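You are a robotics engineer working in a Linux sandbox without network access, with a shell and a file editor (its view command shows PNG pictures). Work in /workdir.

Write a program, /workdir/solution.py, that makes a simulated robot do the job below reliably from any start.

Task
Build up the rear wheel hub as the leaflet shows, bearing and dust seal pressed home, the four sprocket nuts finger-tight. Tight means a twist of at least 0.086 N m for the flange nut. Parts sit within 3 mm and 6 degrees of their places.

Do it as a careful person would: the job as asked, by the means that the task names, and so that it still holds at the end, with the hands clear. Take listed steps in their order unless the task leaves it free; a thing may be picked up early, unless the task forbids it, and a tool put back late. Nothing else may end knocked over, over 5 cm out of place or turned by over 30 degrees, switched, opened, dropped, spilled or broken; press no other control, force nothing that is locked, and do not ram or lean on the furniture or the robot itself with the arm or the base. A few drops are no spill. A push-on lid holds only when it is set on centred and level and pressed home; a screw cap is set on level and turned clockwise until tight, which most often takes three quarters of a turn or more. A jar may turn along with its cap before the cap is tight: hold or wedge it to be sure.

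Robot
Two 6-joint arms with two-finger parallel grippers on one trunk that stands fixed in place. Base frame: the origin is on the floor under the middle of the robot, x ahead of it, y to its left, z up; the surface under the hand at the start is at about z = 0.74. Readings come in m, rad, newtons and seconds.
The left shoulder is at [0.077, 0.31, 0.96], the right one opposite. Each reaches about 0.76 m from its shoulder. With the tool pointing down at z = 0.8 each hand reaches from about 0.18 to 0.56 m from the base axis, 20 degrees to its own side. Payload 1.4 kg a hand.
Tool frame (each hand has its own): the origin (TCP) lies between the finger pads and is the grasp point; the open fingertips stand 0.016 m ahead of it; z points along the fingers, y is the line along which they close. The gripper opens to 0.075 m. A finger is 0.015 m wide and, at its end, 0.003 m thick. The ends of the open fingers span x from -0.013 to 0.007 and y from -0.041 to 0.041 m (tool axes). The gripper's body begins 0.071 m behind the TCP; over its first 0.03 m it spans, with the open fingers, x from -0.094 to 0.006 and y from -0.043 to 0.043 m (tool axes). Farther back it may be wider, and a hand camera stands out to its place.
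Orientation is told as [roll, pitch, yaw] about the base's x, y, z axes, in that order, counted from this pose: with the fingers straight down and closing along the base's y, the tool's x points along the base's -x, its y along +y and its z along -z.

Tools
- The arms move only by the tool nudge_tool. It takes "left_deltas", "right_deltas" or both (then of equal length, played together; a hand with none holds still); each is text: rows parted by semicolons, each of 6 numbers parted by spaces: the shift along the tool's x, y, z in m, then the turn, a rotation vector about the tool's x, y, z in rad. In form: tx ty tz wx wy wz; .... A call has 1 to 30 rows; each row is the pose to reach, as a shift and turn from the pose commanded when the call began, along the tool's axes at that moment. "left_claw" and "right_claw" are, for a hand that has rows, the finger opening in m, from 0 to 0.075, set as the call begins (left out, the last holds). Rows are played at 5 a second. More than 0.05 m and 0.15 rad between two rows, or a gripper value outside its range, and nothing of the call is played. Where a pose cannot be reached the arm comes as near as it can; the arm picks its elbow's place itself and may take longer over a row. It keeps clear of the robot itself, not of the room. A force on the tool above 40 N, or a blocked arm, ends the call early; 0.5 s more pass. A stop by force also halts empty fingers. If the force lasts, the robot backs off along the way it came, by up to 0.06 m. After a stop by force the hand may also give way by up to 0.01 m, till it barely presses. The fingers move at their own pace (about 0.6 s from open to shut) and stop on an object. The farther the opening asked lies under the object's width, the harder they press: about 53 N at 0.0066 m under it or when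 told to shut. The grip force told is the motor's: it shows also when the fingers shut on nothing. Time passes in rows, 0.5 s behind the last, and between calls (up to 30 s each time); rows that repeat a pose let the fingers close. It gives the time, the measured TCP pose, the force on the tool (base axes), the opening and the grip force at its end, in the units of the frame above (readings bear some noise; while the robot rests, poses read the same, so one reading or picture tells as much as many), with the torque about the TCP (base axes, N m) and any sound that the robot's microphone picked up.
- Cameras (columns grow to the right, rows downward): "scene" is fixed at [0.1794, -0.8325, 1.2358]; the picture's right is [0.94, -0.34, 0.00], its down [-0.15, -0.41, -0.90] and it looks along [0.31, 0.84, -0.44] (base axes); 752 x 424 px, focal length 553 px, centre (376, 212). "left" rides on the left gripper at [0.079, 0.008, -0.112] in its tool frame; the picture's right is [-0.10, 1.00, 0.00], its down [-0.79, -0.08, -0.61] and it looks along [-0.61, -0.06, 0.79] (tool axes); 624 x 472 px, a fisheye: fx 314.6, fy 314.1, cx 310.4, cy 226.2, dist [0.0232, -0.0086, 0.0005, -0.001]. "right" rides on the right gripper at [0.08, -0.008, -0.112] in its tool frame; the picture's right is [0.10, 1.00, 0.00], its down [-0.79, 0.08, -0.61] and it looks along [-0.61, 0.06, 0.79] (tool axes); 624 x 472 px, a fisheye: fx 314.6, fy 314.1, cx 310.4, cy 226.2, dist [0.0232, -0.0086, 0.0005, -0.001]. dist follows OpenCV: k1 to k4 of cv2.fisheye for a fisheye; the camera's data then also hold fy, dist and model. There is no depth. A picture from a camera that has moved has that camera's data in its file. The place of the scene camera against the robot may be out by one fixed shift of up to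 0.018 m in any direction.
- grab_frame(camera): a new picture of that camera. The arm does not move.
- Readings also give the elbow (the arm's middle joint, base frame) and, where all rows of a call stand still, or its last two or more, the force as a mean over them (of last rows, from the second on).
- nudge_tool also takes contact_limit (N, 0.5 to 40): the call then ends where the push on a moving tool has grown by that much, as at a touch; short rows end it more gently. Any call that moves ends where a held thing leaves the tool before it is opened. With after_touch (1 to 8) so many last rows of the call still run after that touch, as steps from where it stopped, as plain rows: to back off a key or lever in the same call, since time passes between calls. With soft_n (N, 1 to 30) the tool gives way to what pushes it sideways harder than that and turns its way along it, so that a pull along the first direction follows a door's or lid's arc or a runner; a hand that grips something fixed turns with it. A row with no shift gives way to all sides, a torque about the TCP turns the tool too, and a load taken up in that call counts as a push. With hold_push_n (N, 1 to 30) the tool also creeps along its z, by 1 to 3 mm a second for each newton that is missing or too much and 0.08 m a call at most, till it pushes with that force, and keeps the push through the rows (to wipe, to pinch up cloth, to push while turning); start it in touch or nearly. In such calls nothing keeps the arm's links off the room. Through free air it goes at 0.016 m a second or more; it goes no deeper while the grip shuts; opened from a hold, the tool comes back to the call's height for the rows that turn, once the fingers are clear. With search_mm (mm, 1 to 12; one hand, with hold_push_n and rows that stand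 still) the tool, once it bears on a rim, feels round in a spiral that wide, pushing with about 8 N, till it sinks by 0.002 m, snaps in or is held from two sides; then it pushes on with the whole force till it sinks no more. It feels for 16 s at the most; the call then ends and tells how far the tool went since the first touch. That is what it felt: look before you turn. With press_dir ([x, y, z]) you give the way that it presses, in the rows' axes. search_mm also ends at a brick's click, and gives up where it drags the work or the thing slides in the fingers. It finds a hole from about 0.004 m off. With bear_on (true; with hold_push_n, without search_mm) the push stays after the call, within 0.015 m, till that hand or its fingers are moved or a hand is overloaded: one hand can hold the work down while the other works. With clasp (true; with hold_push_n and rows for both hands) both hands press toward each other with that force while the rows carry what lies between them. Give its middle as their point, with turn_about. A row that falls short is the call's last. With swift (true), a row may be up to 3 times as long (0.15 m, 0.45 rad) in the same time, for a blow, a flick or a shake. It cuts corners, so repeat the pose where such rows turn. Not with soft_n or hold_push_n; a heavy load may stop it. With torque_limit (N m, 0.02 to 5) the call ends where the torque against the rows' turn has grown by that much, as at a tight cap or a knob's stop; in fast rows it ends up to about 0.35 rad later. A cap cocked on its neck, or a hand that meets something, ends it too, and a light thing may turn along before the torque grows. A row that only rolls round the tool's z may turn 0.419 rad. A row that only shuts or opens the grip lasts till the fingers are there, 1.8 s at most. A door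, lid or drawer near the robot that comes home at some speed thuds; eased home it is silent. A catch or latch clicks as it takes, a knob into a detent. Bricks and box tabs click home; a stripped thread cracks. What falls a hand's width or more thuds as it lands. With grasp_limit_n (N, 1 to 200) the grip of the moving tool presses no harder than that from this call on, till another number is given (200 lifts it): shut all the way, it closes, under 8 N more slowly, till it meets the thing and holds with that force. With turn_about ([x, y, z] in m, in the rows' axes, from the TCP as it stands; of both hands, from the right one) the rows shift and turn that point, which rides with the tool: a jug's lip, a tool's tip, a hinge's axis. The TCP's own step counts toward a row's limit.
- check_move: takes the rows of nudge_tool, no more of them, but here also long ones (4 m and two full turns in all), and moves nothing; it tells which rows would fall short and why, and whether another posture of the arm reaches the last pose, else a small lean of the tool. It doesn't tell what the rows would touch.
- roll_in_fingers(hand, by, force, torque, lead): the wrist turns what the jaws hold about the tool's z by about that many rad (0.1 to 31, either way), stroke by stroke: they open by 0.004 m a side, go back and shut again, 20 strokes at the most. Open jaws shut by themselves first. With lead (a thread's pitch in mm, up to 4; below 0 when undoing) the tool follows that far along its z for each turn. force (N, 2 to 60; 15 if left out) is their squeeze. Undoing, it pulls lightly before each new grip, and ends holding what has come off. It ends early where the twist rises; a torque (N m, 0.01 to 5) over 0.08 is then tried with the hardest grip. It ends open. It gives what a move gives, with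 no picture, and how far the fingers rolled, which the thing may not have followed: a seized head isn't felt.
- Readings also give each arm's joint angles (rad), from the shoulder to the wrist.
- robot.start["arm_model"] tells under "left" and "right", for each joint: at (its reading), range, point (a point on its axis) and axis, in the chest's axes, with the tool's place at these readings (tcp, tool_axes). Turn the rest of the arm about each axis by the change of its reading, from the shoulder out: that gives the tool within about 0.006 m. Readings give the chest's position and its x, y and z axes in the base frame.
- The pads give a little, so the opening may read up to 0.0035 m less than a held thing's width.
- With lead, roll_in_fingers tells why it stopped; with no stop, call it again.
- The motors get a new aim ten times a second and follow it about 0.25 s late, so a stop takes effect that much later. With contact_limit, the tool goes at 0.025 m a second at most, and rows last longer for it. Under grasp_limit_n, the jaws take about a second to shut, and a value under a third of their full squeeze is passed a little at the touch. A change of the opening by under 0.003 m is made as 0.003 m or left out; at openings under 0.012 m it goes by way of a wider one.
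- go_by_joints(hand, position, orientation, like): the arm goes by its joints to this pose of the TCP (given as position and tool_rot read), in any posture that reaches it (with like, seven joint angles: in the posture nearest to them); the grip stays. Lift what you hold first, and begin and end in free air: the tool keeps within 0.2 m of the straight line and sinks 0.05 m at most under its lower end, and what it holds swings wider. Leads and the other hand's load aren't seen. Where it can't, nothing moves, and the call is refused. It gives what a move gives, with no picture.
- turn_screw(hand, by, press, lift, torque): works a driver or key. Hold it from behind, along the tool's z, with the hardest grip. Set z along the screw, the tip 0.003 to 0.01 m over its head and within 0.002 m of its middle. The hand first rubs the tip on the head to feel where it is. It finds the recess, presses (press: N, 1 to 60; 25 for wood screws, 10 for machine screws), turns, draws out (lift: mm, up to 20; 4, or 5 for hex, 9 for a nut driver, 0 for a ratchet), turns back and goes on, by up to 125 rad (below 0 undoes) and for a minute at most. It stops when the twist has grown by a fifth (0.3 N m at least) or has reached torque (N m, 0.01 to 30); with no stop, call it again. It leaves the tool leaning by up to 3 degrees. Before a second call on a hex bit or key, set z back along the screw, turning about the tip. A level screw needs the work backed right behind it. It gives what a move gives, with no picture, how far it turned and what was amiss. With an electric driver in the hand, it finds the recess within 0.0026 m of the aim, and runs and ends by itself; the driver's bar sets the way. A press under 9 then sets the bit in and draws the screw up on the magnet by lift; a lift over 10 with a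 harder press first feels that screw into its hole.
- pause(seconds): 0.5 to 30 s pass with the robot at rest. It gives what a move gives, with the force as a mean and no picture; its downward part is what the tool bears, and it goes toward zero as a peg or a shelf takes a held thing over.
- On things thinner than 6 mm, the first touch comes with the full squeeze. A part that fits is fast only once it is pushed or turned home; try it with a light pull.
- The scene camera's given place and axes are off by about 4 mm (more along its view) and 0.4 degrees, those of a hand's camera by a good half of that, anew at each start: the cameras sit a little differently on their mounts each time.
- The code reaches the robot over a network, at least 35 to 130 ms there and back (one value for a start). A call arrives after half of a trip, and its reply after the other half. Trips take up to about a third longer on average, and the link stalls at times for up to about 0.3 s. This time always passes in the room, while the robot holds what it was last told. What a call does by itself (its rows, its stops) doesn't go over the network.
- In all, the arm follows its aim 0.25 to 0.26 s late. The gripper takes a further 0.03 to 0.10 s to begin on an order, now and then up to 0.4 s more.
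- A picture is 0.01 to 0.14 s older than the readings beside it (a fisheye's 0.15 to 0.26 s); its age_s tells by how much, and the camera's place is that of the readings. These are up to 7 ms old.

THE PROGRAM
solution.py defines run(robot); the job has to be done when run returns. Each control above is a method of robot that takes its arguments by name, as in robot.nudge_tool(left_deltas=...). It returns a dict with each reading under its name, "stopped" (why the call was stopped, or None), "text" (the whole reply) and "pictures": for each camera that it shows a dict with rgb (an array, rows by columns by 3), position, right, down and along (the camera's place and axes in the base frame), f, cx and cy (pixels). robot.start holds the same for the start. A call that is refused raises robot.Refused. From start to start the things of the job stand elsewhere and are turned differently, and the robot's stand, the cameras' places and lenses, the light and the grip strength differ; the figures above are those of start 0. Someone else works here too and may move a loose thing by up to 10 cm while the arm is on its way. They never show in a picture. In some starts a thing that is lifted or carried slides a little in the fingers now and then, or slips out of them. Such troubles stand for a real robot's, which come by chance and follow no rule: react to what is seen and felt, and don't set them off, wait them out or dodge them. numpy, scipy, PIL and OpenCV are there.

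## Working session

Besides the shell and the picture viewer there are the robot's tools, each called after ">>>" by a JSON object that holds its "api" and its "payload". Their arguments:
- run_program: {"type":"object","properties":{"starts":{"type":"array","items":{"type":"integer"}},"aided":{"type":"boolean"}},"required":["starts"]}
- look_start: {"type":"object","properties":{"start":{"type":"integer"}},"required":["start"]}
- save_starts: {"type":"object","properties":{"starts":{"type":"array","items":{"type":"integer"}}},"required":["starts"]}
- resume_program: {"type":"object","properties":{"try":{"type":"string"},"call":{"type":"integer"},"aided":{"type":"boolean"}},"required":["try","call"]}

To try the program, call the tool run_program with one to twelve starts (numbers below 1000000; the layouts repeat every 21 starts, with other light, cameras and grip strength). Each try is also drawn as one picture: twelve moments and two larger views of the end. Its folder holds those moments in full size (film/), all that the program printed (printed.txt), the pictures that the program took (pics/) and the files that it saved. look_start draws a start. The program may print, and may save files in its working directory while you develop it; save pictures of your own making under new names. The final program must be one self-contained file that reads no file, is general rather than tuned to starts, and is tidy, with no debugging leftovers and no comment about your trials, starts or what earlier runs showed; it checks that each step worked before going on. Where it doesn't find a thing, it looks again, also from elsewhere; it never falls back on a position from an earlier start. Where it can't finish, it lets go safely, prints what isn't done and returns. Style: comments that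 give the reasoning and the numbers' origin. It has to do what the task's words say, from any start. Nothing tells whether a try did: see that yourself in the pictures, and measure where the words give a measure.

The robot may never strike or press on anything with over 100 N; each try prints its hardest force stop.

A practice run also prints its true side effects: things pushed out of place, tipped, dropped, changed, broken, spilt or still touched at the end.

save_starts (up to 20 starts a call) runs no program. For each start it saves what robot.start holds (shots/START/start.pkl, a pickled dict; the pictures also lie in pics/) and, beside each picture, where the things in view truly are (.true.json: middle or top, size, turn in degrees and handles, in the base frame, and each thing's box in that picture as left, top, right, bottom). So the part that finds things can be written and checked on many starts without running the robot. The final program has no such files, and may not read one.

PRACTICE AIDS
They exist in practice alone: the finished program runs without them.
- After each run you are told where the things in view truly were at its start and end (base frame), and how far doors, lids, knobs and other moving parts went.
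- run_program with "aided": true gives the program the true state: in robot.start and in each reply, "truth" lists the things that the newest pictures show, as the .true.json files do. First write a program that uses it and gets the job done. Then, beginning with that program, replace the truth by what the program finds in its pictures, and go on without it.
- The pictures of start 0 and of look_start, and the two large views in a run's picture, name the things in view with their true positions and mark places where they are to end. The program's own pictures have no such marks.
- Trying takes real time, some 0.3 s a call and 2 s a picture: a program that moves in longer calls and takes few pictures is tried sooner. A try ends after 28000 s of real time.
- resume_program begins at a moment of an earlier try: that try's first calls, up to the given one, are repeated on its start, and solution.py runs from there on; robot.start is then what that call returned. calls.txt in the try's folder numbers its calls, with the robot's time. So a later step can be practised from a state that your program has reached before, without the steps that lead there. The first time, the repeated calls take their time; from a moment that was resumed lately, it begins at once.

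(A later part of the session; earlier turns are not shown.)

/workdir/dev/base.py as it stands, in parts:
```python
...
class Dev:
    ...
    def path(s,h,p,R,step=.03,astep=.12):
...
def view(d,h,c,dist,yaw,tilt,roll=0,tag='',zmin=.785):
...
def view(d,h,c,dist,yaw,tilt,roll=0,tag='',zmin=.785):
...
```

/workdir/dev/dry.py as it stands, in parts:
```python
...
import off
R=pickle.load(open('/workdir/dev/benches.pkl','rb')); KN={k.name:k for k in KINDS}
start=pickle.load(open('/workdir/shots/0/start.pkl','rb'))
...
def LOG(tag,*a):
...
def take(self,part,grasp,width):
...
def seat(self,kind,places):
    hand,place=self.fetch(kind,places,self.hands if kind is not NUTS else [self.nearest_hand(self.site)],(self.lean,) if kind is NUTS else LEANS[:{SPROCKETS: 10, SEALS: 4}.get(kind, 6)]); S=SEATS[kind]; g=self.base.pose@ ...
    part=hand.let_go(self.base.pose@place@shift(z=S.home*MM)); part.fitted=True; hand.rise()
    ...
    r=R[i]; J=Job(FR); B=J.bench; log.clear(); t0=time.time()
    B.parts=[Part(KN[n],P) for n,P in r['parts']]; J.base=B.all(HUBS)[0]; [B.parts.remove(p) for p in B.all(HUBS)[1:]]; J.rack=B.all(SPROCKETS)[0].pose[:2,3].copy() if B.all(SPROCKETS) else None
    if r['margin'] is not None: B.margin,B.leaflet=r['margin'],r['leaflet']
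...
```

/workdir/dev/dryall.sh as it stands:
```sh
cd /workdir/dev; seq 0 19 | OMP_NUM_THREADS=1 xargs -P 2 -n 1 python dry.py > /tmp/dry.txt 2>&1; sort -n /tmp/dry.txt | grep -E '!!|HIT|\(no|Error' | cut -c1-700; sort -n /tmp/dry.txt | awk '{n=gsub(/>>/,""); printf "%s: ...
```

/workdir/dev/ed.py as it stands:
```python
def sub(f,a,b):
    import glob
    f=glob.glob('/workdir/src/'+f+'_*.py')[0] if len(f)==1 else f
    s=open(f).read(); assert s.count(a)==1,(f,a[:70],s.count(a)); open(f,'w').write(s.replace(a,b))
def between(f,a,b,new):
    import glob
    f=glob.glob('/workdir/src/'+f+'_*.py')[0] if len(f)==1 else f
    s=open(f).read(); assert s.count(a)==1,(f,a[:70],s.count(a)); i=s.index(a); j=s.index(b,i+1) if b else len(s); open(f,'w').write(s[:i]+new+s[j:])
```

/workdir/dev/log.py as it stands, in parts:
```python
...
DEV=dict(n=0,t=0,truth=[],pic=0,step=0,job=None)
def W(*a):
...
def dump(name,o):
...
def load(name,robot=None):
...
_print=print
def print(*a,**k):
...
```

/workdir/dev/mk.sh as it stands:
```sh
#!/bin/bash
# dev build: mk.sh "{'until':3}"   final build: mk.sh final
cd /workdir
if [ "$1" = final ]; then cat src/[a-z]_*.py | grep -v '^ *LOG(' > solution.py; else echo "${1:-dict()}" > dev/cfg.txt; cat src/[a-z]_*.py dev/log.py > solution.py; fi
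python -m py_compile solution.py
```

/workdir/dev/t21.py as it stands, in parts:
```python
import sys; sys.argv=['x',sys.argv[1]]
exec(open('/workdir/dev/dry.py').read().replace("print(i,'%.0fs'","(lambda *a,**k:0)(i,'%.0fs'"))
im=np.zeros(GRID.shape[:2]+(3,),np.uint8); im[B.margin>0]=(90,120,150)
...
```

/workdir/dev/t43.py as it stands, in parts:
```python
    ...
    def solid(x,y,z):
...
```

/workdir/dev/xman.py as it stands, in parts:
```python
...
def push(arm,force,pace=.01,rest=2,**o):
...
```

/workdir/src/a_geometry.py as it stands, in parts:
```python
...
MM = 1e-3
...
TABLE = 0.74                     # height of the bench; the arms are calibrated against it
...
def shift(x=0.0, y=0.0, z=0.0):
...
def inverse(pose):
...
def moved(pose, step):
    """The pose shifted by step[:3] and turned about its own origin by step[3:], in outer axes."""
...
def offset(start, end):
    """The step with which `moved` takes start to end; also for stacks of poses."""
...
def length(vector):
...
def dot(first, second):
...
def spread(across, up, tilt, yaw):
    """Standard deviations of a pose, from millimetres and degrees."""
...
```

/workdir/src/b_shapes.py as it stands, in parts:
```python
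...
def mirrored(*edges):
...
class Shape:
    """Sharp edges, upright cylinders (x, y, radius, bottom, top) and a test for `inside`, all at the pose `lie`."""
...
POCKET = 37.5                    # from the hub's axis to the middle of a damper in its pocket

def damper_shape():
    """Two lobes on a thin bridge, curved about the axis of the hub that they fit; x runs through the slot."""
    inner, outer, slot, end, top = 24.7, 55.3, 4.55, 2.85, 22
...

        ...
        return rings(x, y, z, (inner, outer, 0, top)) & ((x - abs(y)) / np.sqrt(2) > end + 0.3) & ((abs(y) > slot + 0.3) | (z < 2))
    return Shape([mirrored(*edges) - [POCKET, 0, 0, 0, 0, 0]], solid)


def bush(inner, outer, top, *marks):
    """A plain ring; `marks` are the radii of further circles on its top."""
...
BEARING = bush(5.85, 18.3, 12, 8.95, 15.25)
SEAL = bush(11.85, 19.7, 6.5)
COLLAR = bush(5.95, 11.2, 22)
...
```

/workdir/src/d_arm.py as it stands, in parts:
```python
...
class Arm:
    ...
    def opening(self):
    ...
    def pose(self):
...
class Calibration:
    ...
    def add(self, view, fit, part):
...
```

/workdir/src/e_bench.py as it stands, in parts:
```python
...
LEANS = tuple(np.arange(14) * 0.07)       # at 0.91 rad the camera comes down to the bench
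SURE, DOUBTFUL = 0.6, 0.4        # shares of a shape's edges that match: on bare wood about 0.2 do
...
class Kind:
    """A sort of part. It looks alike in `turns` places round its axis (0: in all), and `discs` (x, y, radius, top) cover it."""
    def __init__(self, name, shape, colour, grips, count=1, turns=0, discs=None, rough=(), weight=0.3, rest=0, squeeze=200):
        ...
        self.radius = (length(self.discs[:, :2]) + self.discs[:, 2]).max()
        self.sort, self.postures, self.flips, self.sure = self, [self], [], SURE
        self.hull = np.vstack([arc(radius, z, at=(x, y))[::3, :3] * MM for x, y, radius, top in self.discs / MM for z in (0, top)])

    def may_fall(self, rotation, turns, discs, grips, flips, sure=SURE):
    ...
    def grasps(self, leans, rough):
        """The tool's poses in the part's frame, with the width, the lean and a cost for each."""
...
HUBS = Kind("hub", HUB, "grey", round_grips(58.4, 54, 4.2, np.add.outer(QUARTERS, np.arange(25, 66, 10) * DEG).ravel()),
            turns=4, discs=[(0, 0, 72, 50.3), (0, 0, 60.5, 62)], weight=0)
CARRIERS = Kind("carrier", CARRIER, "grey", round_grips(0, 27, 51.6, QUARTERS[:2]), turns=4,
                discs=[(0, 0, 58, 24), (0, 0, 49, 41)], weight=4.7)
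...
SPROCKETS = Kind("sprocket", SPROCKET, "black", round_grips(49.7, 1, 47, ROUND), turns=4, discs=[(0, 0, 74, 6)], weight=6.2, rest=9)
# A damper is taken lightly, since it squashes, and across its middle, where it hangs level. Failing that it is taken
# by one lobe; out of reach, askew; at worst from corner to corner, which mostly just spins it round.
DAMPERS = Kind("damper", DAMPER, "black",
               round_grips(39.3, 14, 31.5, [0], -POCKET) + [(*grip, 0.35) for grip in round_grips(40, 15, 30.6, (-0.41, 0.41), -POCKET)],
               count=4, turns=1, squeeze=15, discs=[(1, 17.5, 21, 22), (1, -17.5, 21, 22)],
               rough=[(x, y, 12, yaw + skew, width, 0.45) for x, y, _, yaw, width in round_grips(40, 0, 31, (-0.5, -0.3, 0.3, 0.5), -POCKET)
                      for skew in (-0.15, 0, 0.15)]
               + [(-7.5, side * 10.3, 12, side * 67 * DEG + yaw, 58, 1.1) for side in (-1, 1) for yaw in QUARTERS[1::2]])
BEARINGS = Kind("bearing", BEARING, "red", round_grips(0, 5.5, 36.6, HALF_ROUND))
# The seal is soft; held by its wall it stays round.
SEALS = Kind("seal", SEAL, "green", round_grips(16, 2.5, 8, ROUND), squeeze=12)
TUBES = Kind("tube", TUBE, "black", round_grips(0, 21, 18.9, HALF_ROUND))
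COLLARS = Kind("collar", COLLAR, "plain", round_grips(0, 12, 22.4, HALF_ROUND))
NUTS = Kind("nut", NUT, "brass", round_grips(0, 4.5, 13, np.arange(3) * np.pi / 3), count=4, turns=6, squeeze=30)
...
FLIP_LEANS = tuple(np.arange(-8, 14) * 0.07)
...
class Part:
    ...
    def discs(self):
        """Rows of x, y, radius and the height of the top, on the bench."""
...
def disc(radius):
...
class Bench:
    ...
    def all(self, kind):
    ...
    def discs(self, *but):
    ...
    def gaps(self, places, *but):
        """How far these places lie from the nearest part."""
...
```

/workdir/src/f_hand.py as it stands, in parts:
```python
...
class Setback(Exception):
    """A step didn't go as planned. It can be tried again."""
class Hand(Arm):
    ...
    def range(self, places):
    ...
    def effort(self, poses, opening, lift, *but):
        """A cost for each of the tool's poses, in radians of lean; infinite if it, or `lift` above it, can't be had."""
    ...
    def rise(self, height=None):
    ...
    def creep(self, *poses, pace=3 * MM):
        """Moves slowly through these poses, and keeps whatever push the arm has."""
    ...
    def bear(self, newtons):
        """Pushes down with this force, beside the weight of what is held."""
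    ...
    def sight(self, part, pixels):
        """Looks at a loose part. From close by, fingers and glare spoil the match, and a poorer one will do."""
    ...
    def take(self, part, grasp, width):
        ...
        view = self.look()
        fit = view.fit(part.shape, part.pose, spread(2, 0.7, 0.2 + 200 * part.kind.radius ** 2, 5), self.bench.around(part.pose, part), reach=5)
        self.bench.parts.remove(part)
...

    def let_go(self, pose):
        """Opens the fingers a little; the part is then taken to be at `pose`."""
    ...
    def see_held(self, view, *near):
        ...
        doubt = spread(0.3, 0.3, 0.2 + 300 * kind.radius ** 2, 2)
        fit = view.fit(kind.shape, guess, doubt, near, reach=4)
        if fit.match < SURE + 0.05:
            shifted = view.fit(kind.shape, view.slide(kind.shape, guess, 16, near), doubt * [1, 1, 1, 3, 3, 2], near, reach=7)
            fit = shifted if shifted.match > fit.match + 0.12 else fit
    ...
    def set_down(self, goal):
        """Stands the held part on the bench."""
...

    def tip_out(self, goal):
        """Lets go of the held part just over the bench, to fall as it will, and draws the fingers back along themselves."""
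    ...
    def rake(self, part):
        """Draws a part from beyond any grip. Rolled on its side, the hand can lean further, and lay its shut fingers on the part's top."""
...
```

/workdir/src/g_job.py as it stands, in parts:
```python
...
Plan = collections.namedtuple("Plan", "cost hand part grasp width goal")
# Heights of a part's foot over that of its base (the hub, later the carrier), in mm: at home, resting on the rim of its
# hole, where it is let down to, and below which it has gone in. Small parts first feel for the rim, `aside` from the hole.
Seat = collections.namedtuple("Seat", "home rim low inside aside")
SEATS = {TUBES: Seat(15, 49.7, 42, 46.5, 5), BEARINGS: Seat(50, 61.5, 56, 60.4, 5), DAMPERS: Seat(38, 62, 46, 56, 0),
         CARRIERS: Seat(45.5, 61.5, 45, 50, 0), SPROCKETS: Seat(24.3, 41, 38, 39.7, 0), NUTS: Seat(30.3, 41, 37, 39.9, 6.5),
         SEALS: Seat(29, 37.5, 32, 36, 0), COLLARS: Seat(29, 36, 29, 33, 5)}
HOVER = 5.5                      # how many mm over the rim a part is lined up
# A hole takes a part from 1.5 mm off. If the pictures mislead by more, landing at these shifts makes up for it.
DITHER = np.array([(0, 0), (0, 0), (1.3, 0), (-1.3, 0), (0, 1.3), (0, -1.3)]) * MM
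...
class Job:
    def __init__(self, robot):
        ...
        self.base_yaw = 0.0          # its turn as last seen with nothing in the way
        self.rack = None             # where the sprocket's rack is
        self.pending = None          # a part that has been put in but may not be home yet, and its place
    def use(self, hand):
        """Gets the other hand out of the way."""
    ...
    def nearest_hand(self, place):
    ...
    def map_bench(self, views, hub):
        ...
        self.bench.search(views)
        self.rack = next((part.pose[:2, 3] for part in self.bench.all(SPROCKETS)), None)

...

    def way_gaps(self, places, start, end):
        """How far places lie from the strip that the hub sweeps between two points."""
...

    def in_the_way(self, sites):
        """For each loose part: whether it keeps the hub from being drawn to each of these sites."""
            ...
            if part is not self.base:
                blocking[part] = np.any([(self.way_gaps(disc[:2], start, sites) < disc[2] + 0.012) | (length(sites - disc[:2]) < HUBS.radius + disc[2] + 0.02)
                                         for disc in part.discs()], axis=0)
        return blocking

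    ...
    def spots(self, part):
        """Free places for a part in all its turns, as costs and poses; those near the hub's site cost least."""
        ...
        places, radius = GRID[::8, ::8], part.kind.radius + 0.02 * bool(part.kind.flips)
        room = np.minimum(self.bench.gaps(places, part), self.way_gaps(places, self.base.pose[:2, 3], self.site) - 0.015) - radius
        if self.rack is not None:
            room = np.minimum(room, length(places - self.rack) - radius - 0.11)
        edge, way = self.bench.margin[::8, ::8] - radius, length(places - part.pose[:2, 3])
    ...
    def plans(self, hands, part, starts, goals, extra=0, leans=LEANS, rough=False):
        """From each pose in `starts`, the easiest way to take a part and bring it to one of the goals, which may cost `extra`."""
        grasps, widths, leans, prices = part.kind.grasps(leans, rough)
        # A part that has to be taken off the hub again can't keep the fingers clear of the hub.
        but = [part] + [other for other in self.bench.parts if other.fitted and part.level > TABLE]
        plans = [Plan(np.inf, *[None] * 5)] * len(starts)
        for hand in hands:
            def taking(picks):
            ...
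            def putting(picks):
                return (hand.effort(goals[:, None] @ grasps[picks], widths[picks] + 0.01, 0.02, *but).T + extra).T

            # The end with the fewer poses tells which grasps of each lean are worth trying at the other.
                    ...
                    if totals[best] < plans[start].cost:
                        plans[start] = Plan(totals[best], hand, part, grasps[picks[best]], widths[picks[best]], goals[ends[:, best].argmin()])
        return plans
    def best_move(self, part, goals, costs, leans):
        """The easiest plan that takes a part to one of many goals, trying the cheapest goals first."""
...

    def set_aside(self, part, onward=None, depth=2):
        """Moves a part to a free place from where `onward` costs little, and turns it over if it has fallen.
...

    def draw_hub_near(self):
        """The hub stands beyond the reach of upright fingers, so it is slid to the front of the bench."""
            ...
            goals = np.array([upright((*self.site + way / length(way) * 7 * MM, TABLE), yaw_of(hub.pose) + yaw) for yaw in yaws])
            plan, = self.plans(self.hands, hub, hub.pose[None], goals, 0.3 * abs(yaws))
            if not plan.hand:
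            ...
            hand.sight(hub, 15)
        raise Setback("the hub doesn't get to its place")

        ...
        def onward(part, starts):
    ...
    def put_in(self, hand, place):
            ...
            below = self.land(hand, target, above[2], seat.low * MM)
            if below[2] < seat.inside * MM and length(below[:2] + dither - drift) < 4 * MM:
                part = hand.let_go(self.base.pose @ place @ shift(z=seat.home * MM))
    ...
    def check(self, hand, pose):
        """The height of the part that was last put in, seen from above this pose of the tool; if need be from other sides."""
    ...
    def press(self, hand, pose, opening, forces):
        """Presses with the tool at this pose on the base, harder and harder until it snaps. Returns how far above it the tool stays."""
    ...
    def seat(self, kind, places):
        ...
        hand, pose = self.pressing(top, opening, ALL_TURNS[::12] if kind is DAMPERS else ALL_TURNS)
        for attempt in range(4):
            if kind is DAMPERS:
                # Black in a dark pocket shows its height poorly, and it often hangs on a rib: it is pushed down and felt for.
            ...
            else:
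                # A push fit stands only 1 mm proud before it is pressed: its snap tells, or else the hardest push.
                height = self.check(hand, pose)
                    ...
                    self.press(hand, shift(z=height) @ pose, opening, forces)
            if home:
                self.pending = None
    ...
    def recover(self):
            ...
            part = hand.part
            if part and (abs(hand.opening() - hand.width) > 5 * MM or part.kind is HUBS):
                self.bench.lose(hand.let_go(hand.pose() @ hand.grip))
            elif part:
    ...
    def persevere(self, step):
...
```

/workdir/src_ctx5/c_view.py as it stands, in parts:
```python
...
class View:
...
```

```bash
cd /workdir; cat > /tmp/e1.py <<'E'
import sys; sys.path.insert(0,'/workdir/dev')
from ed import *
# shapes
sub('b','''def damper_shape():
''','''def damper_shape(scale=1.0):
''')
sub('b','''    return Shape([mirrored(*edges) - [POCKET, 0, 0, 0, 0, 0]], solid)''',
'''    middle = np.array([0, 0, top / 2, 0, 0, 0])
    return Shape([(mirrored(*edges) - [POCKET, 0, 0, 0, 0, 0] - middle) * scale + middle],
                 lambda x, y, z: solid(x / scale, y / scale, (z - top / 2) / scale + top / 2))''')
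sub('b','SEAL = bush(11.85, 19.7, 6.5)','SEAL = bush(11.8, 19.6, 6.5)')
sub('e','''        self.sort, self.postures, self.flips, self.sure = self, [self], [], SURE
''','''        self.sort, self.postures, self.flips, self.sure = self, [self], [], SURE
        self.gripped, self.leans = shape, LEANS          # how it looks in the fingers, and how far they may lean to lift it
''')
sub('e','''# A damper is taken lightly,''','''SPROCKETS.leans = LEANS[:3]      # leaning more, only the fingertips' corners hold the thin plate
# A damper is taken lightly,''')
sub('e','''BEARINGS = Kind(''','''DAMPERS.gripped = damper_shape(0.98)
BEARINGS = Kind(''')
sub('f','fit = view.fit(part.shape, part.pose, spread(2, 0.7,','fit = view.fit(part.kind.gripped, part.pose, spread(2, 0.7,')
sub('f','''        fit = view.fit(kind.shape, guess, doubt, near, reach=4)
        if fit.match < SURE + 0.05:
            shifted = view.fit(kind.shape, view.slide(kind.shape, guess, 16, near),''','''        fit = view.fit(kind.gripped, guess, doubt, near, reach=4)
        if fit.match < SURE + 0.05:
            shifted = view.fit(kind.gripped, view.slide(kind.gripped, guess, 16, near),''')
sub('f','''    def tip_out(self, goal):''','''    def drag(self, goal):
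        """Slides the held part along the bench."""
        start = self.pose() @ self.grip
        run = offset(start, goal) * [1, 1, 0, 0, 0, 1]
        self.creep(*[moved(start, run * share) @ inverse(self.grip) for share in np.linspace(0, 1, 12)[1:]], pace=8 * MM)
        self.creep(moved(start, run) @ inverse(self.grip))
        self.bear(0)
        part = self.let_go(self.pose() @ self.grip)
        self.rise()
        self.sight(part, 15)

    def tip_out(self, goal):''')
# plans with tracks
sub('g','''        """From each pose in `starts`, the easiest way to take a part and bring it to one of the goals, which may cost `extra`."""
''','''        """From each pose in `starts`, the easiest way to take a part and bring it to one of the goals, which may cost `extra`.

        For a part that is slid, each goal is a row of poses along its way.
        """
        ways = goals.reshape(len(goals), -1, 4, 4)
''')
sub('g','''                return (hand.effort(goals[:, None] @ grasps[picks], widths[picks] + 0.01, 0.02, *but).T + extra).T
''','''                return (hand.effort(ways[:, :, None] @ grasps[picks], widths[picks] + 0.01, 0.02, *but).max(axis=1).T + extra).T
''')
sub('g','goals[ends[:, best].argmin()])','ways[ends[:, best].argmin(), -1])')
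between('g','''    def set_aside(self''','''    def draw_hub_near''','''    def slide(self, part, goals, costs):
        """Drags a heavy part to one of these goals that no other part keeps it from. Returns whether there was a way."""
        runs = offset(part.pose, goals) * [1, 1, 0, 0, 0, 1]
        ways = np.array([[moved(part.pose, run * share) for share in (0.25, 0.5, 0.75, 1)] for run in runs])
        room = min(self.bench.gaps(part.pose[:2, 3], part), part.kind.radius + 0.008)
        free = self.bench.gaps(ways[..., :2, 3], part).min(axis=1) > room - MM
        plan = self.best_move(part, ways[free], costs[free], LEANS)
        if plan:
            LOG("drag", plan)
            self.use(plan.hand).take(part, plan.grasp, plan.width)
            plan.hand.drag(plan.goal)
        return bool(plan)

    def set_aside(self, part, onward=None, depth=2):
        """Moves a part to a free place from where `onward` costs little, and turns it over if it has fallen.

        If it can't be lifted, it is dragged or raked nearer, or its nearest neighbour is moved.
        """
        costs, goals = self.spots(part)
        if part.kind.flips:
            flipped = np.concatenate([shift(z=2 * MM) @ goals @ flip for flip in part.kind.flips])
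            plan = self.best_move(part, flipped, np.add.outer(np.linspace(0, 0.5, len(part.kind.flips)), costs).ravel(), FLIP_LEANS)
            if plan:
                LOG("flip", plan)
                self.use(plan.hand).take(part, plan.grasp, plan.width)
                return plan.hand.tip_out(plan.goal)
        elif onward and len(goals):
            costs += np.minimum([plan.cost for plan in onward(part, goals)], 2.5) * 1.5
        plan, hand = self.best_move(part, goals, costs, part.kind.leans), self.nearest_hand(part.pose[:2, 3])
        if plan:
            LOG("ferry", plan)
            self.use(plan.hand).take(part, plan.grasp, plan.width)
            return plan.hand.set_down(plan.goal)
        if part.kind is SPROCKETS:
            unturned = abs(offset(part.pose, goals)[:, 5]) < 0.3
            if self.slide(part, goals[unturned], costs[unturned]):
                return None
        elif hand.range(part.pose[:2, 3]) > 0.62 and self.use(hand).rake(part):
            return None
        neighbours = [other for other in self.bench.parts if other is not part and other is not self.base and not other.fitted]
        if not depth or not neighbours:
            raise Setback(f"no way to take the {part.kind.name}")
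        return self.set_aside(min(neighbours, key=lambda other: length(other.pose[:2, 3] - part.pose[:2, 3]) - other.kind.radius), None, depth - 1)

''')
between('g','''            plan, = self.plans(self.hands, hub, hub.pose[None], goals''','''        raise Setback("the hub doesn't get''','''            if not self.slide(hub, goals, 0.3 * abs(yaws)):
                raise Setback("no way to take hold of the hub")
''')
sub('g','''        if self.rack is not None:
''','''        if self.rack is not None and part.kind is not SPROCKETS:
''')
sub('g','LEANS[:{SPROCKETS: 10, SEALS: 4}.get(kind, 6)]','kind.leans[:4 if kind is SEALS else 6]')
sub('g','''            if part and (abs(hand.opening() - hand.width) > 5 * MM or part.kind is HUBS):
''','''            if part and (abs(hand.opening() - hand.width) > 5 * MM or (hand.pose() @ hand.grip)[2, 3] < TABLE + 0.015):
''')
# seats
between('g','# Heights of a part','HOVER = 5.5','''# Heights of a part's foot over that of its base (the hub, later the carrier), in mm: at home, resting on the rim of its
# hole, where it is let down to, and below which it may be let go, if no more than `astray`. Small parts first feel for
# the rim, `aside` from the hole. The seal's rubber clings to the rim while it is held, and drops in once it is let go.
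Seat = collections.namedtuple("Seat", "home rim low inside aside astray", defaults=(0, 4))
SEATS = {TUBES: Seat(15, 49.7, 42, 46.5, 5), BEARINGS: Seat(50, 61.5, 56, 60.4, 5), DAMPERS: Seat(38, 62, 46, 57),
         CARRIERS: Seat(45.5, 61.5, 45, 50), SPROCKETS: Seat(24.3, 41, 38, 39.7), NUTS: Seat(30.3, 41, 37, 39.9, 6.5),
         SEALS: Seat(29, 37, 32, 38.5, astray=1.3), COLLARS: Seat(29, 36, 29, 33, 5)}
''')
sub('g','length(below[:2] + dither - drift) < 4 * MM:','length(below[:2] + dither - drift) < seat.astray * MM:')
sub('g','''        for attempt in range(4):
            if kind is DAMPERS:''','''        felt = np.inf
        for attempt in range(4):
            if kind is DAMPERS:''')
between('g','''                # A push fit stands only''','''            if home:''','''                # A picture gives a small part's height only to 3 mm; the fingertips that have pressed on it do better.
                # A push fit stands only 1 mm proud before it is pressed: its snap tells, or else the hardest push.
                height = self.check(hand, pose)
                fast = kind not in (BEARINGS, SEALS) or attempt > 1 or any(each.snapped for each in self.hands)
                home = fast and (height < 3 * MM or felt < 3.5 * MM)
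                if not home and attempt < 3:
                    felt = height + self.press(hand, shift(z=height) @ pose, opening, forces)
''')
sub('/workdir/dev/dry.py','LEANS[:{SPROCKETS: 10, SEALS: 4}.get(kind, 6)]','kind.leans[:4 if kind is SEALS else 6]')
E
python /tmp/e1.py; sed -n 1,94p src/a_geometry.py | grep -n -A8 -E "^def (moved|offset|levelled)"; bash dev/dryall.sh; echo;  sort -n /tmp/dry.txt | grep -oE '^[0-9]+ [0-9]+s|(>>|==)?spr\.[lr]\([^)]*\)|==hub\.[lr]\([^)]*\)' | tr '\n' ' '
```

```text
52:def moved(pose, step):
53-    """The pose shifted by step[:3] and turned about its own origin by step[3:], in outer axes."""
54-    return rigid(turn(*step[3:])[:3, :3] @ pose[:3, :3], pose[:3, 3] + step[:3])
55-
56-
57:def offset(start, end):
58-    """The step with which `moved` takes start to end; also for stacks of poses."""
59-    rotation = end[..., :3, :3] @ np.swapaxes(start[..., :3, :3], -1, -2)
60-    return np.concatenate([end[..., :3, 3] - start[..., :3, 3], Rotation.from_matrix(rotation).as_rotvec()], -1)
61-
62-
63-def heading(vector):
64-    return np.arctan2(vector[..., 1], vector[..., 0])
65-
--
71:def levelled(pose, z):
72-    return upright((*pose[:2, 3], z), yaw_of(pose))
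73-
74-
75-def tilt_of(pose):
76-    return np.arccos(np.clip(pose[2, 2], -1, 1))
77-
78-
79-def wrapped(angle, period=2 * np.pi):
3 9s rows 3637 site[ .46 -.18] c8.2 from[.65 .05] >>car.r(.0,.4) ==hub.l(.7,.8) >>tub.l(.0,.7) tub.r(.0,.0) bea.r(.4,.5) >>dam.r(.7,2.2) dam.r(.0,.1) >>dam.l(.4,2.3) dam.r(.0,.4) >>dam.l(.4,2.4) dam.r(.0,.4) >>dam.l(.8,3.5) dam.r(.0,.6) car.r(.0,.1) ==spr.r(.6,2.4) spr.r(.0,.3) nut.r(.0,.1) nut.r(.0,.2) nut.r(.0,.4) HIT-2 HIT-2 HIT-3 raked HIT-3 raked >>nut.l(.7,1.4) nut.r(.0,.1) >>sea.l(.0,1.1) sea.r(.0,.4) >>col.l(.9,1.5) col.r(.0,.0)
13 7s rows 3468 site[ .46 -.2 ] c9.4 from[.67 .03] >>nut.r(.1,.3) >>car.r(.0,.5) ==hub.l(.8,.9) tub.r(.0,.2) >>bea.l(.0,1.1) bea.r(.0,.1) >>dam.l(.0,2.1) dam.r(.4,.4) >>dam.l(.8,2.7) dam.r(.4,.4) >>dam.l(.0,2.1) dam.r(.4,.5) HIT-0 HIT-0 HIT-3 raked >>dam.l(.8,3.5) dam.r(.4,.5) car.r(.0,.1) ==spr.r(.7,2.1) spr.r(.0,.3) nut.r(.0,.1) nut.r(.0,.1) nut.r(.0,.1) nut.r(.0,.1) sea.r(.0,.4) >>col.l(.4,.8) col.r(.0,.0)
0:4 1:2 2:6 3:9 4:5 5:6 6:7 7:3 8:3 9:3 10:3 11:4 12:4 13:8 14:4 15:1 16:4 17:4 18:4 19:4 
0 8s ==hub.r(.0,.1) spr.r(.0,.3) 1 9s ==hub.l(.0,.1) spr.r(.0,.3) 2 11s ==hub.r(.0,.1) ==spr.r(.5,1.0) spr.r(.0,.2) 3 9s ==hub.l(.7,.8) ==spr.r(.6,2.4) spr.r(.0,.3) 4 9s ==hub.r(.0,.0) ==spr.r(.5,1.0) spr.r(.0,.2) 5 10s ==hub.l(.0,.2) ==spr.r(.6,1.6) spr.r(.0,.3) 6 8s ==hub.r(.0,.1) ==spr.r(.5,5.4) ==spr.r(.5,5.6) spr.r(.0,.6) 7 10s ==hub.l(.0,.0) spr.r(.0,.3) 8 5s ==hub.l(.0,.0) spr.r(.0,.3) 9 7s ==hub.l(.0,.1) spr.r(.0,.3) 10 4s ==hub.r(.0,.1) spr.r(.0,.3) 11 5s ==hub.r(.0,.1) spr.r(.0,.3) 12 6s ==hub.r(.0,.0) spr.r(.0,.3) 13 7s ==hub.l(.8,.9) ==spr.r(.7,2.1) spr.r(.0,.3) 14 7s ==hub.r(.0,.0) spr.r(.0,.3) 15 4s ==hub.r(.0,.0) spr.r(.0,.3) 16 7s ==hub.r(.0,.0) spr.r(.0,.3) 17 5s ==hub.r(.0,.1) spr.r(.0,.3) 18 6s ==hub.r(.5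,.5) spr.r(.0,.3) 19 17s ==hub.r(.0,.0) spr.r(.0,.3) 
```

```bash
cd /workdir; grep -E '^(6|5|4|2) ' /tmp/dry.txt | cut -c1-420; cat dev/plotlay.py | head -30; python - <<'E'
import pickle,numpy as np
R=pickle.load(open('/workdir/dev/benches.pkl','rb'))
for i in (6,5): print(i,[(n[:3],tuple(P[:2,3].round(2))) for n,P in R[i]['parts']].__repr__().replace('np.float64',''), R[i]['leaflet'])
E
```

```text
2 11s rows 2995 site[ .41 -.07] c4.5 from[ .55 -.04] >>sea.r(.0,.2) >>tub.r(.0,.2) ==hub.r(.0,.1) tub.r(.0,.0) bea.l(.0,.1) dam.l(.0,.1) dam.l(.2,.3) >>dam.l(.9,2.9) dam.l(.3,.4) >>dam.l(.5,1.7) dam.r(.4,.4) car.r(.0,.0) ==spr.r(.5,1.0) spr.r(.0,.2) nut.r(.0,.1) nut.r(.0,.1) nut.r(.0,.2) >>nut.r(.8,1.3) nut.r(.0,.1) sea.r(.0,.3) >>col.l(.8,1.1) col.r(.0,.0)
4 9s rows 2931 site[ .43 -.11] c3.4 from[ .5  -.13] >>nut.r(.0,.2) ==hub.r(.0,.0) >>tub.r(.5,.8) tub.r(.0,.0) bea.l(.4,.4) pr.0 dam.l(.0,.2) pr.0 dam.l(.4,.7) pr.0 >>dam.r(.8,1.8) dam.r(.0,.1) >>dam.l(.8,3.2) dam.r(.4,.4) car.r(.0,.0) ==spr.r(.5,1.0) spr.r(.0,.2) nut.r(.0,.1) nut.r(.0,.1) nut.r(.0,.2) nut.r(.0,.2) sea.r(.0,.7) >>col.r(.9,1.2) col.r(.0,.0)
5 10s rows 3103 site[ .42 -.09] c5.7 from[.56 .04] >>bea.r(.0,.2) >>car.r(.0,.2) ==hub.l(.0,.2) tub.l(.3,.3) bea.r(.0,.1) dam.l(.0,.1) pr.0 >>dam.l(.8,2.3) dam.l(.4,.4) pr.0 >>dam.l(.4,1.5) dam.l(.3,.4) pr.0 >>dam.l(.5,2.3) dam.r(.4,.4) car.r(.0,.0) ==spr.r(.6,1.6) spr.r(.0,.3) nut.r(.0,.1) nut.r(.0,.1) nut.r(.0,.1) nut.r(.0,.1) sea.r(.0,.4) >>col.l(.9,1.3) col.r(.0,.0)
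6 8s rows 3058 site[ .44 -.14] c5.4 from[ .58 -.11] >>tub.r(.0,.2) >>bea.r(.0,.5) ==hub.r(.0,.1) tub.r(.0,.0) bea.r(.0,.1) dam.r(.0,.1) >>dam.l(.0,.8) dam.r(.0,.1) >>dam.l(.8,2.1) dam.r(.0,.1) >>dam.l(.2,1.1) dam.r(.0,.2) car.r(.0,.0) ==spr.r(.5,5.4) ==spr.r(.5,5.6) spr.r(.0,.6) nut.r(.0,.1) nut.r(.0,.1) nut.r(.0,.1) >>nut.r(.6,.9) nut.r(.0,.1) sea.r(.0,.4) >>col.r(.8,1.0) col.r(.0,.0)
from cal import *
ims=[]
for i in range(20):
    s=pickle.load(open(f'/workdir/shots/{i}/start.pkl','rb')); p=s['pictures']['scene']
    S=330; xs=np.arange(.95,0,-1/S); ys=np.arange(.65,-.65,-1/S); X=np.stack(np.broadcast_arrays(xs[:,None],ys[None],.74),-1)
    C=(X-p['position'])@camR(p); uv=proj(p,C).astype(np.float32); uv[C[...,2]<.05]=-1
    im=cv2.remap(p['rgb'][...,::-1].copy(),uv[...,0],uv[...,1],cv2.INTER_LINEAR)
    px=lambda c:(int((.65-c[1])*S),int((.95-c[0])*S))
    for h in BASE:
        cv2.circle(im,px(BASE[h]),int(.45*S),(255,255,255),1,cv2.LINE_AA); cv2.circle(im,px(BASE[h]),int(.58*S),(160,160,160),1,cv2.LINE_AA)
    col=dict(hub=(255,255,255),tube=(255,0,255),damper=(255,128,0),carrier=(200,200,0),chain=(0,128,255),collar=(255,200,200),bearing=(0,0,255),seal=(0,255,0),nut=(0,255,255))
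    for t in alltruth(i):
        for k,c in col.items():
            if k in t['name']: cv2.circle(im,px(t['centre']),int(max(t['size'][:2])/2*S),c,1,cv2.LINE_AA); break
    cv2.putText(im,str(i),(5,20),0,.7,(0,255,255),2); ims.append(im[:int(.8*S)])
cv2.imwrite('/workdir/v/m.png',np.vstack([np.hstack(ims[i:i+4]) for i in range(0,20,4)]))
6 [('hub', ((0.58), (-0.11))), ('hub', ((0.84), (-0.12))), ('car', ((0.41), (-0.29))), ('spr', ((0.65), (-0.32))), ('dam', ((0.45), (-0.0))), ('dam', ((0.43), (0.19))), ('dam', ((0.56), (0.26))), ('dam', ((0.67), (0.1))), ('bea', ((0.4), (-0.18))), ('sea', ((0.55), (-0.31))), ('tub', ((0.37), (-0.11))), ('col', ((0.58), (0.1))), ('nut', ((0.48), (-0.43))), ('nut', ((0.4), (-0.56))), ('nut', ((0.66), (-0.47))), ('nut', ((0.43), (-0.39)))] (np.float64(-0.3325000000000078), np.float64(0.0899999999999832), array([-0.01425461,  0.75951556]))
5 [('hub', ((0.56), (0.04))), ('hub', ((0.84), (0.02))), ('car', ((0.48), (-0.16))), ('spr', ((0.66), (-0.18))), ('dam', ((0.62), (0.2))), ('dam', ((0.41), (0.16))), ('dam', ((0.7), (0.1))), ('dam', ((0.6), (0.43))), ('bea', ((0.43), (-0.05))), ('sea', ((0.4), (0.06))), ('tub', ((0.47), (0.21))), ('col', ((0.74), (0.33))), ('nut', ((0.38), (-0.26))), ('nut', ((0.5), (-0.34))), ('nut', ((0.46), (-0.25))), ('nut', ((0.42), (-0.26)))] (np.float64(-0.18500000000001093), np.float64(0.23249999999998017), array([0.01352288, 0.73617372]))
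```

```bash
cd /workdir; cat > /tmp/e2.py <<'E'
import sys; sys.path.insert(0,'/workdir/dev')
from ed import *
between('g','    def way_gaps(self','    def in_the_way','')
sub('a','''def heading(vector):''','''def off_line(places, start, end):
    """How far places lie from the straight line between two points."""
    run = end - start
    along = np.clip(dot(places - start, run) / (dot(run, run) + 1e-9), 0, 1)
    return length(places - start - along[..., None] * run)


def heading(vector):''')
between('g','''                blocking[part] = np.any(''','''        return blocking''','''                gaps = [np.minimum(off_line(disc[:2], start, sites) - 0.012, length(sites - disc[:2]) - 0.02) - disc[2] for disc in part.discs()]
                blocking[part] = np.min(gaps, axis=0) < HUBS.radius
''')
sub('g','self.way_gaps(places, self.base.pose[:2, 3], self.site) - 0.015) - radius','off_line(places, self.base.pose[:2, 3], self.site) - HUBS.radius - 0.015) - radius')
sub('g','length(places - self.rack) - radius - 0.11)','off_line(places, *self.rack) - radius - 0.11)')
sub('g',"self.rack = None             # where the sprocket's rack is","self.rack = None             # where the sprocket's rack is, and where the sprocket is to be drawn to")
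sub('g','self.rack = next((part.pose[:2, 3] for part','self.rack = next(([part.pose[:2, 3]] * 2 for part')
sub('g','''            costs += np.minimum([plan.cost for plan in onward(part, goals)], 2.5) * 1.5
''','''            # A light part may get there in several moves.
            costs += np.minimum([plan.cost for plan in onward(part, goals)], np.inf if part.kind is SPROCKETS else 2.5) * 1.5
''')
between('g','''        if part.kind is SPROCKETS:
            unturned''','''    def draw_hub_near''','''        lane = [part.pose[:2, 3]] * 2
        if part.kind is SPROCKETS and len(goals):
            unturned = abs(offset(part.pose, goals)[:, 5]) < 0.3
            if self.slide(part, goals[unturned], costs[unturned]):
                return None
            lane = self.rack = [lane[0], goals[costs.argmin(), :2, 3]]
        elif hand.range(lane[0]) > 0.62 and self.use(hand).rake(part):
            return None
        neighbours = [other for other in self.bench.parts if other is not part and other is not self.base and not other.fitted]
        if not depth or not neighbours:
            raise Setback(f"no way to take the {part.kind.name}")
        return self.set_aside(min(neighbours, key=lambda other: off_line(other.pose[:2, 3], *lane) - other.kind.radius), None, depth - 1)

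''')
sub('/workdir/dev/dry.py',"J.rack=B.all(SPROCKETS)[0].pose[:2,3].copy() if","J.rack=[B.all(SPROCKETS)[0].pose[:2,3].copy()]*2 if")
E
python /tmp/e2.py; bash dev/dryall.sh | tail -1; echo;  grep -E '^(6|5|4|2|3|13) ' /tmp/dry.txt | sed 's/.*car.r/car.r/' | cut -c1-200
```

```text
0:4 1:2 2:6 3:9 4:5 5:6 6:8 7:3 8:3 9:3 10:3 11:4 12:4 13:8 14:4 15:1 16:4 17:4 18:4 19:4 
car.r(.0,.1) ==spr.r(.6,2.4) spr.r(.0,.3) nut.r(.0,.1) nut.r(.0,.2) nut.r(.0,.4) HIT-2 HIT-2 HIT-3 raked HIT-3 raked >>nut.l(.7,1.4) nut.r(.0,.1) >>sea.l(.0,1.1) sea.r(.0,.4) >>col.l(.9,1.5) col.r(.0,
car.r(.0,.0) ==spr.r(.5,1.0) spr.r(.0,.2) nut.r(.0,.1) nut.r(.0,.1) nut.r(.0,.2) >>nut.r(.8,1.3) nut.r(.0,.1) sea.r(.0,.3) >>col.l(.8,1.1) col.r(.0,.0)
car.r(.0,.0) ==spr.r(.5,1.0) spr.r(.0,.2) nut.r(.0,.1) nut.r(.0,.1) nut.r(.0,.2) nut.r(.0,.2) sea.r(.0,.7) >>col.r(.9,1.2) col.r(.0,.0)
car.r(.0,.0) ==spr.r(.6,1.6) spr.r(.0,.3) nut.r(.0,.1) nut.r(.0,.1) nut.r(.0,.1) nut.r(.0,.1) sea.r(.0,.4) >>col.l(.9,1.3) col.r(.0,.0)
car.r(.0,.0) >>nut.r(.6,.8) >>sea.r(.0,.4) ==spr.r(.5,1.9) spr.r(.0,.3) nut.r(.0,.1) nut.r(.0,.1) nut.r(.0,.1) nut.r(.0,.1) sea.r(.0,.3) >>col.l(.4,.9) col.r(.0,.0)
car.r(.0,.1) ==spr.r(.7,2.1) spr.r(.0,.3) nut.r(.0,.1) nut.r(.0,.1) nut.r(.0,.1) nut.r(.0,.1) sea.r(.0,.4) >>col.l(.4,.8) col.r(.0,.0)
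```

```bash
cd /workdir; cat > dev/y4.py <<'E'
start=int(os.getcwd().split('start')[-1])
d,a={2:(2,0),3:(2,1.5),4:(2.5,3),5:(2.5,4.5),6:(3,.7),13:(1.5,2.2),12:(3.5,3.8),18:(3,5.3)}[start]
orig=job.put_in; tries=[0]
def put_in(hand,place):
    if hand.part.kind is not SEALS or tries[0]: return orig(hand,place)
    tries[0]=1; W('FORCED',d,a); orig(hand,place@shift(d*MM*np.cos(a),d*MM*np.sin(a))); job.pending=(job.pending[0],place)
job.put_in=put_in
left=[s for s in job.steps() if s[0] not in ('distance tube','bearing','damper 3','damper 4','nut 1','nut 2','nut 3','nut 4')]
try:
    while left and job.persevere(left[0][1]):
        print('Done:',left.pop(0)[0]); DEV['step']+=1
        r=job.hands[0].readings; r.pop('pictures',None); dump('ck%02d.pkl'%DEV['step'],dict(job=job,n=DEV['n'],step=DEV['step'])); W('CHECKPOINT',DEV['step'])
    job.persevere(job.withdraw)
except Exception: _print(traceback.format_exc()[-700:]); W(traceback.format_exc())
print('Not done: '+left[0][0] if left else 'ALL DONE','t=%.0f'%DEV['t'])
E
bash dev/mk.sh "dict(exp='y4.py')"
```

```text
(no output)
```

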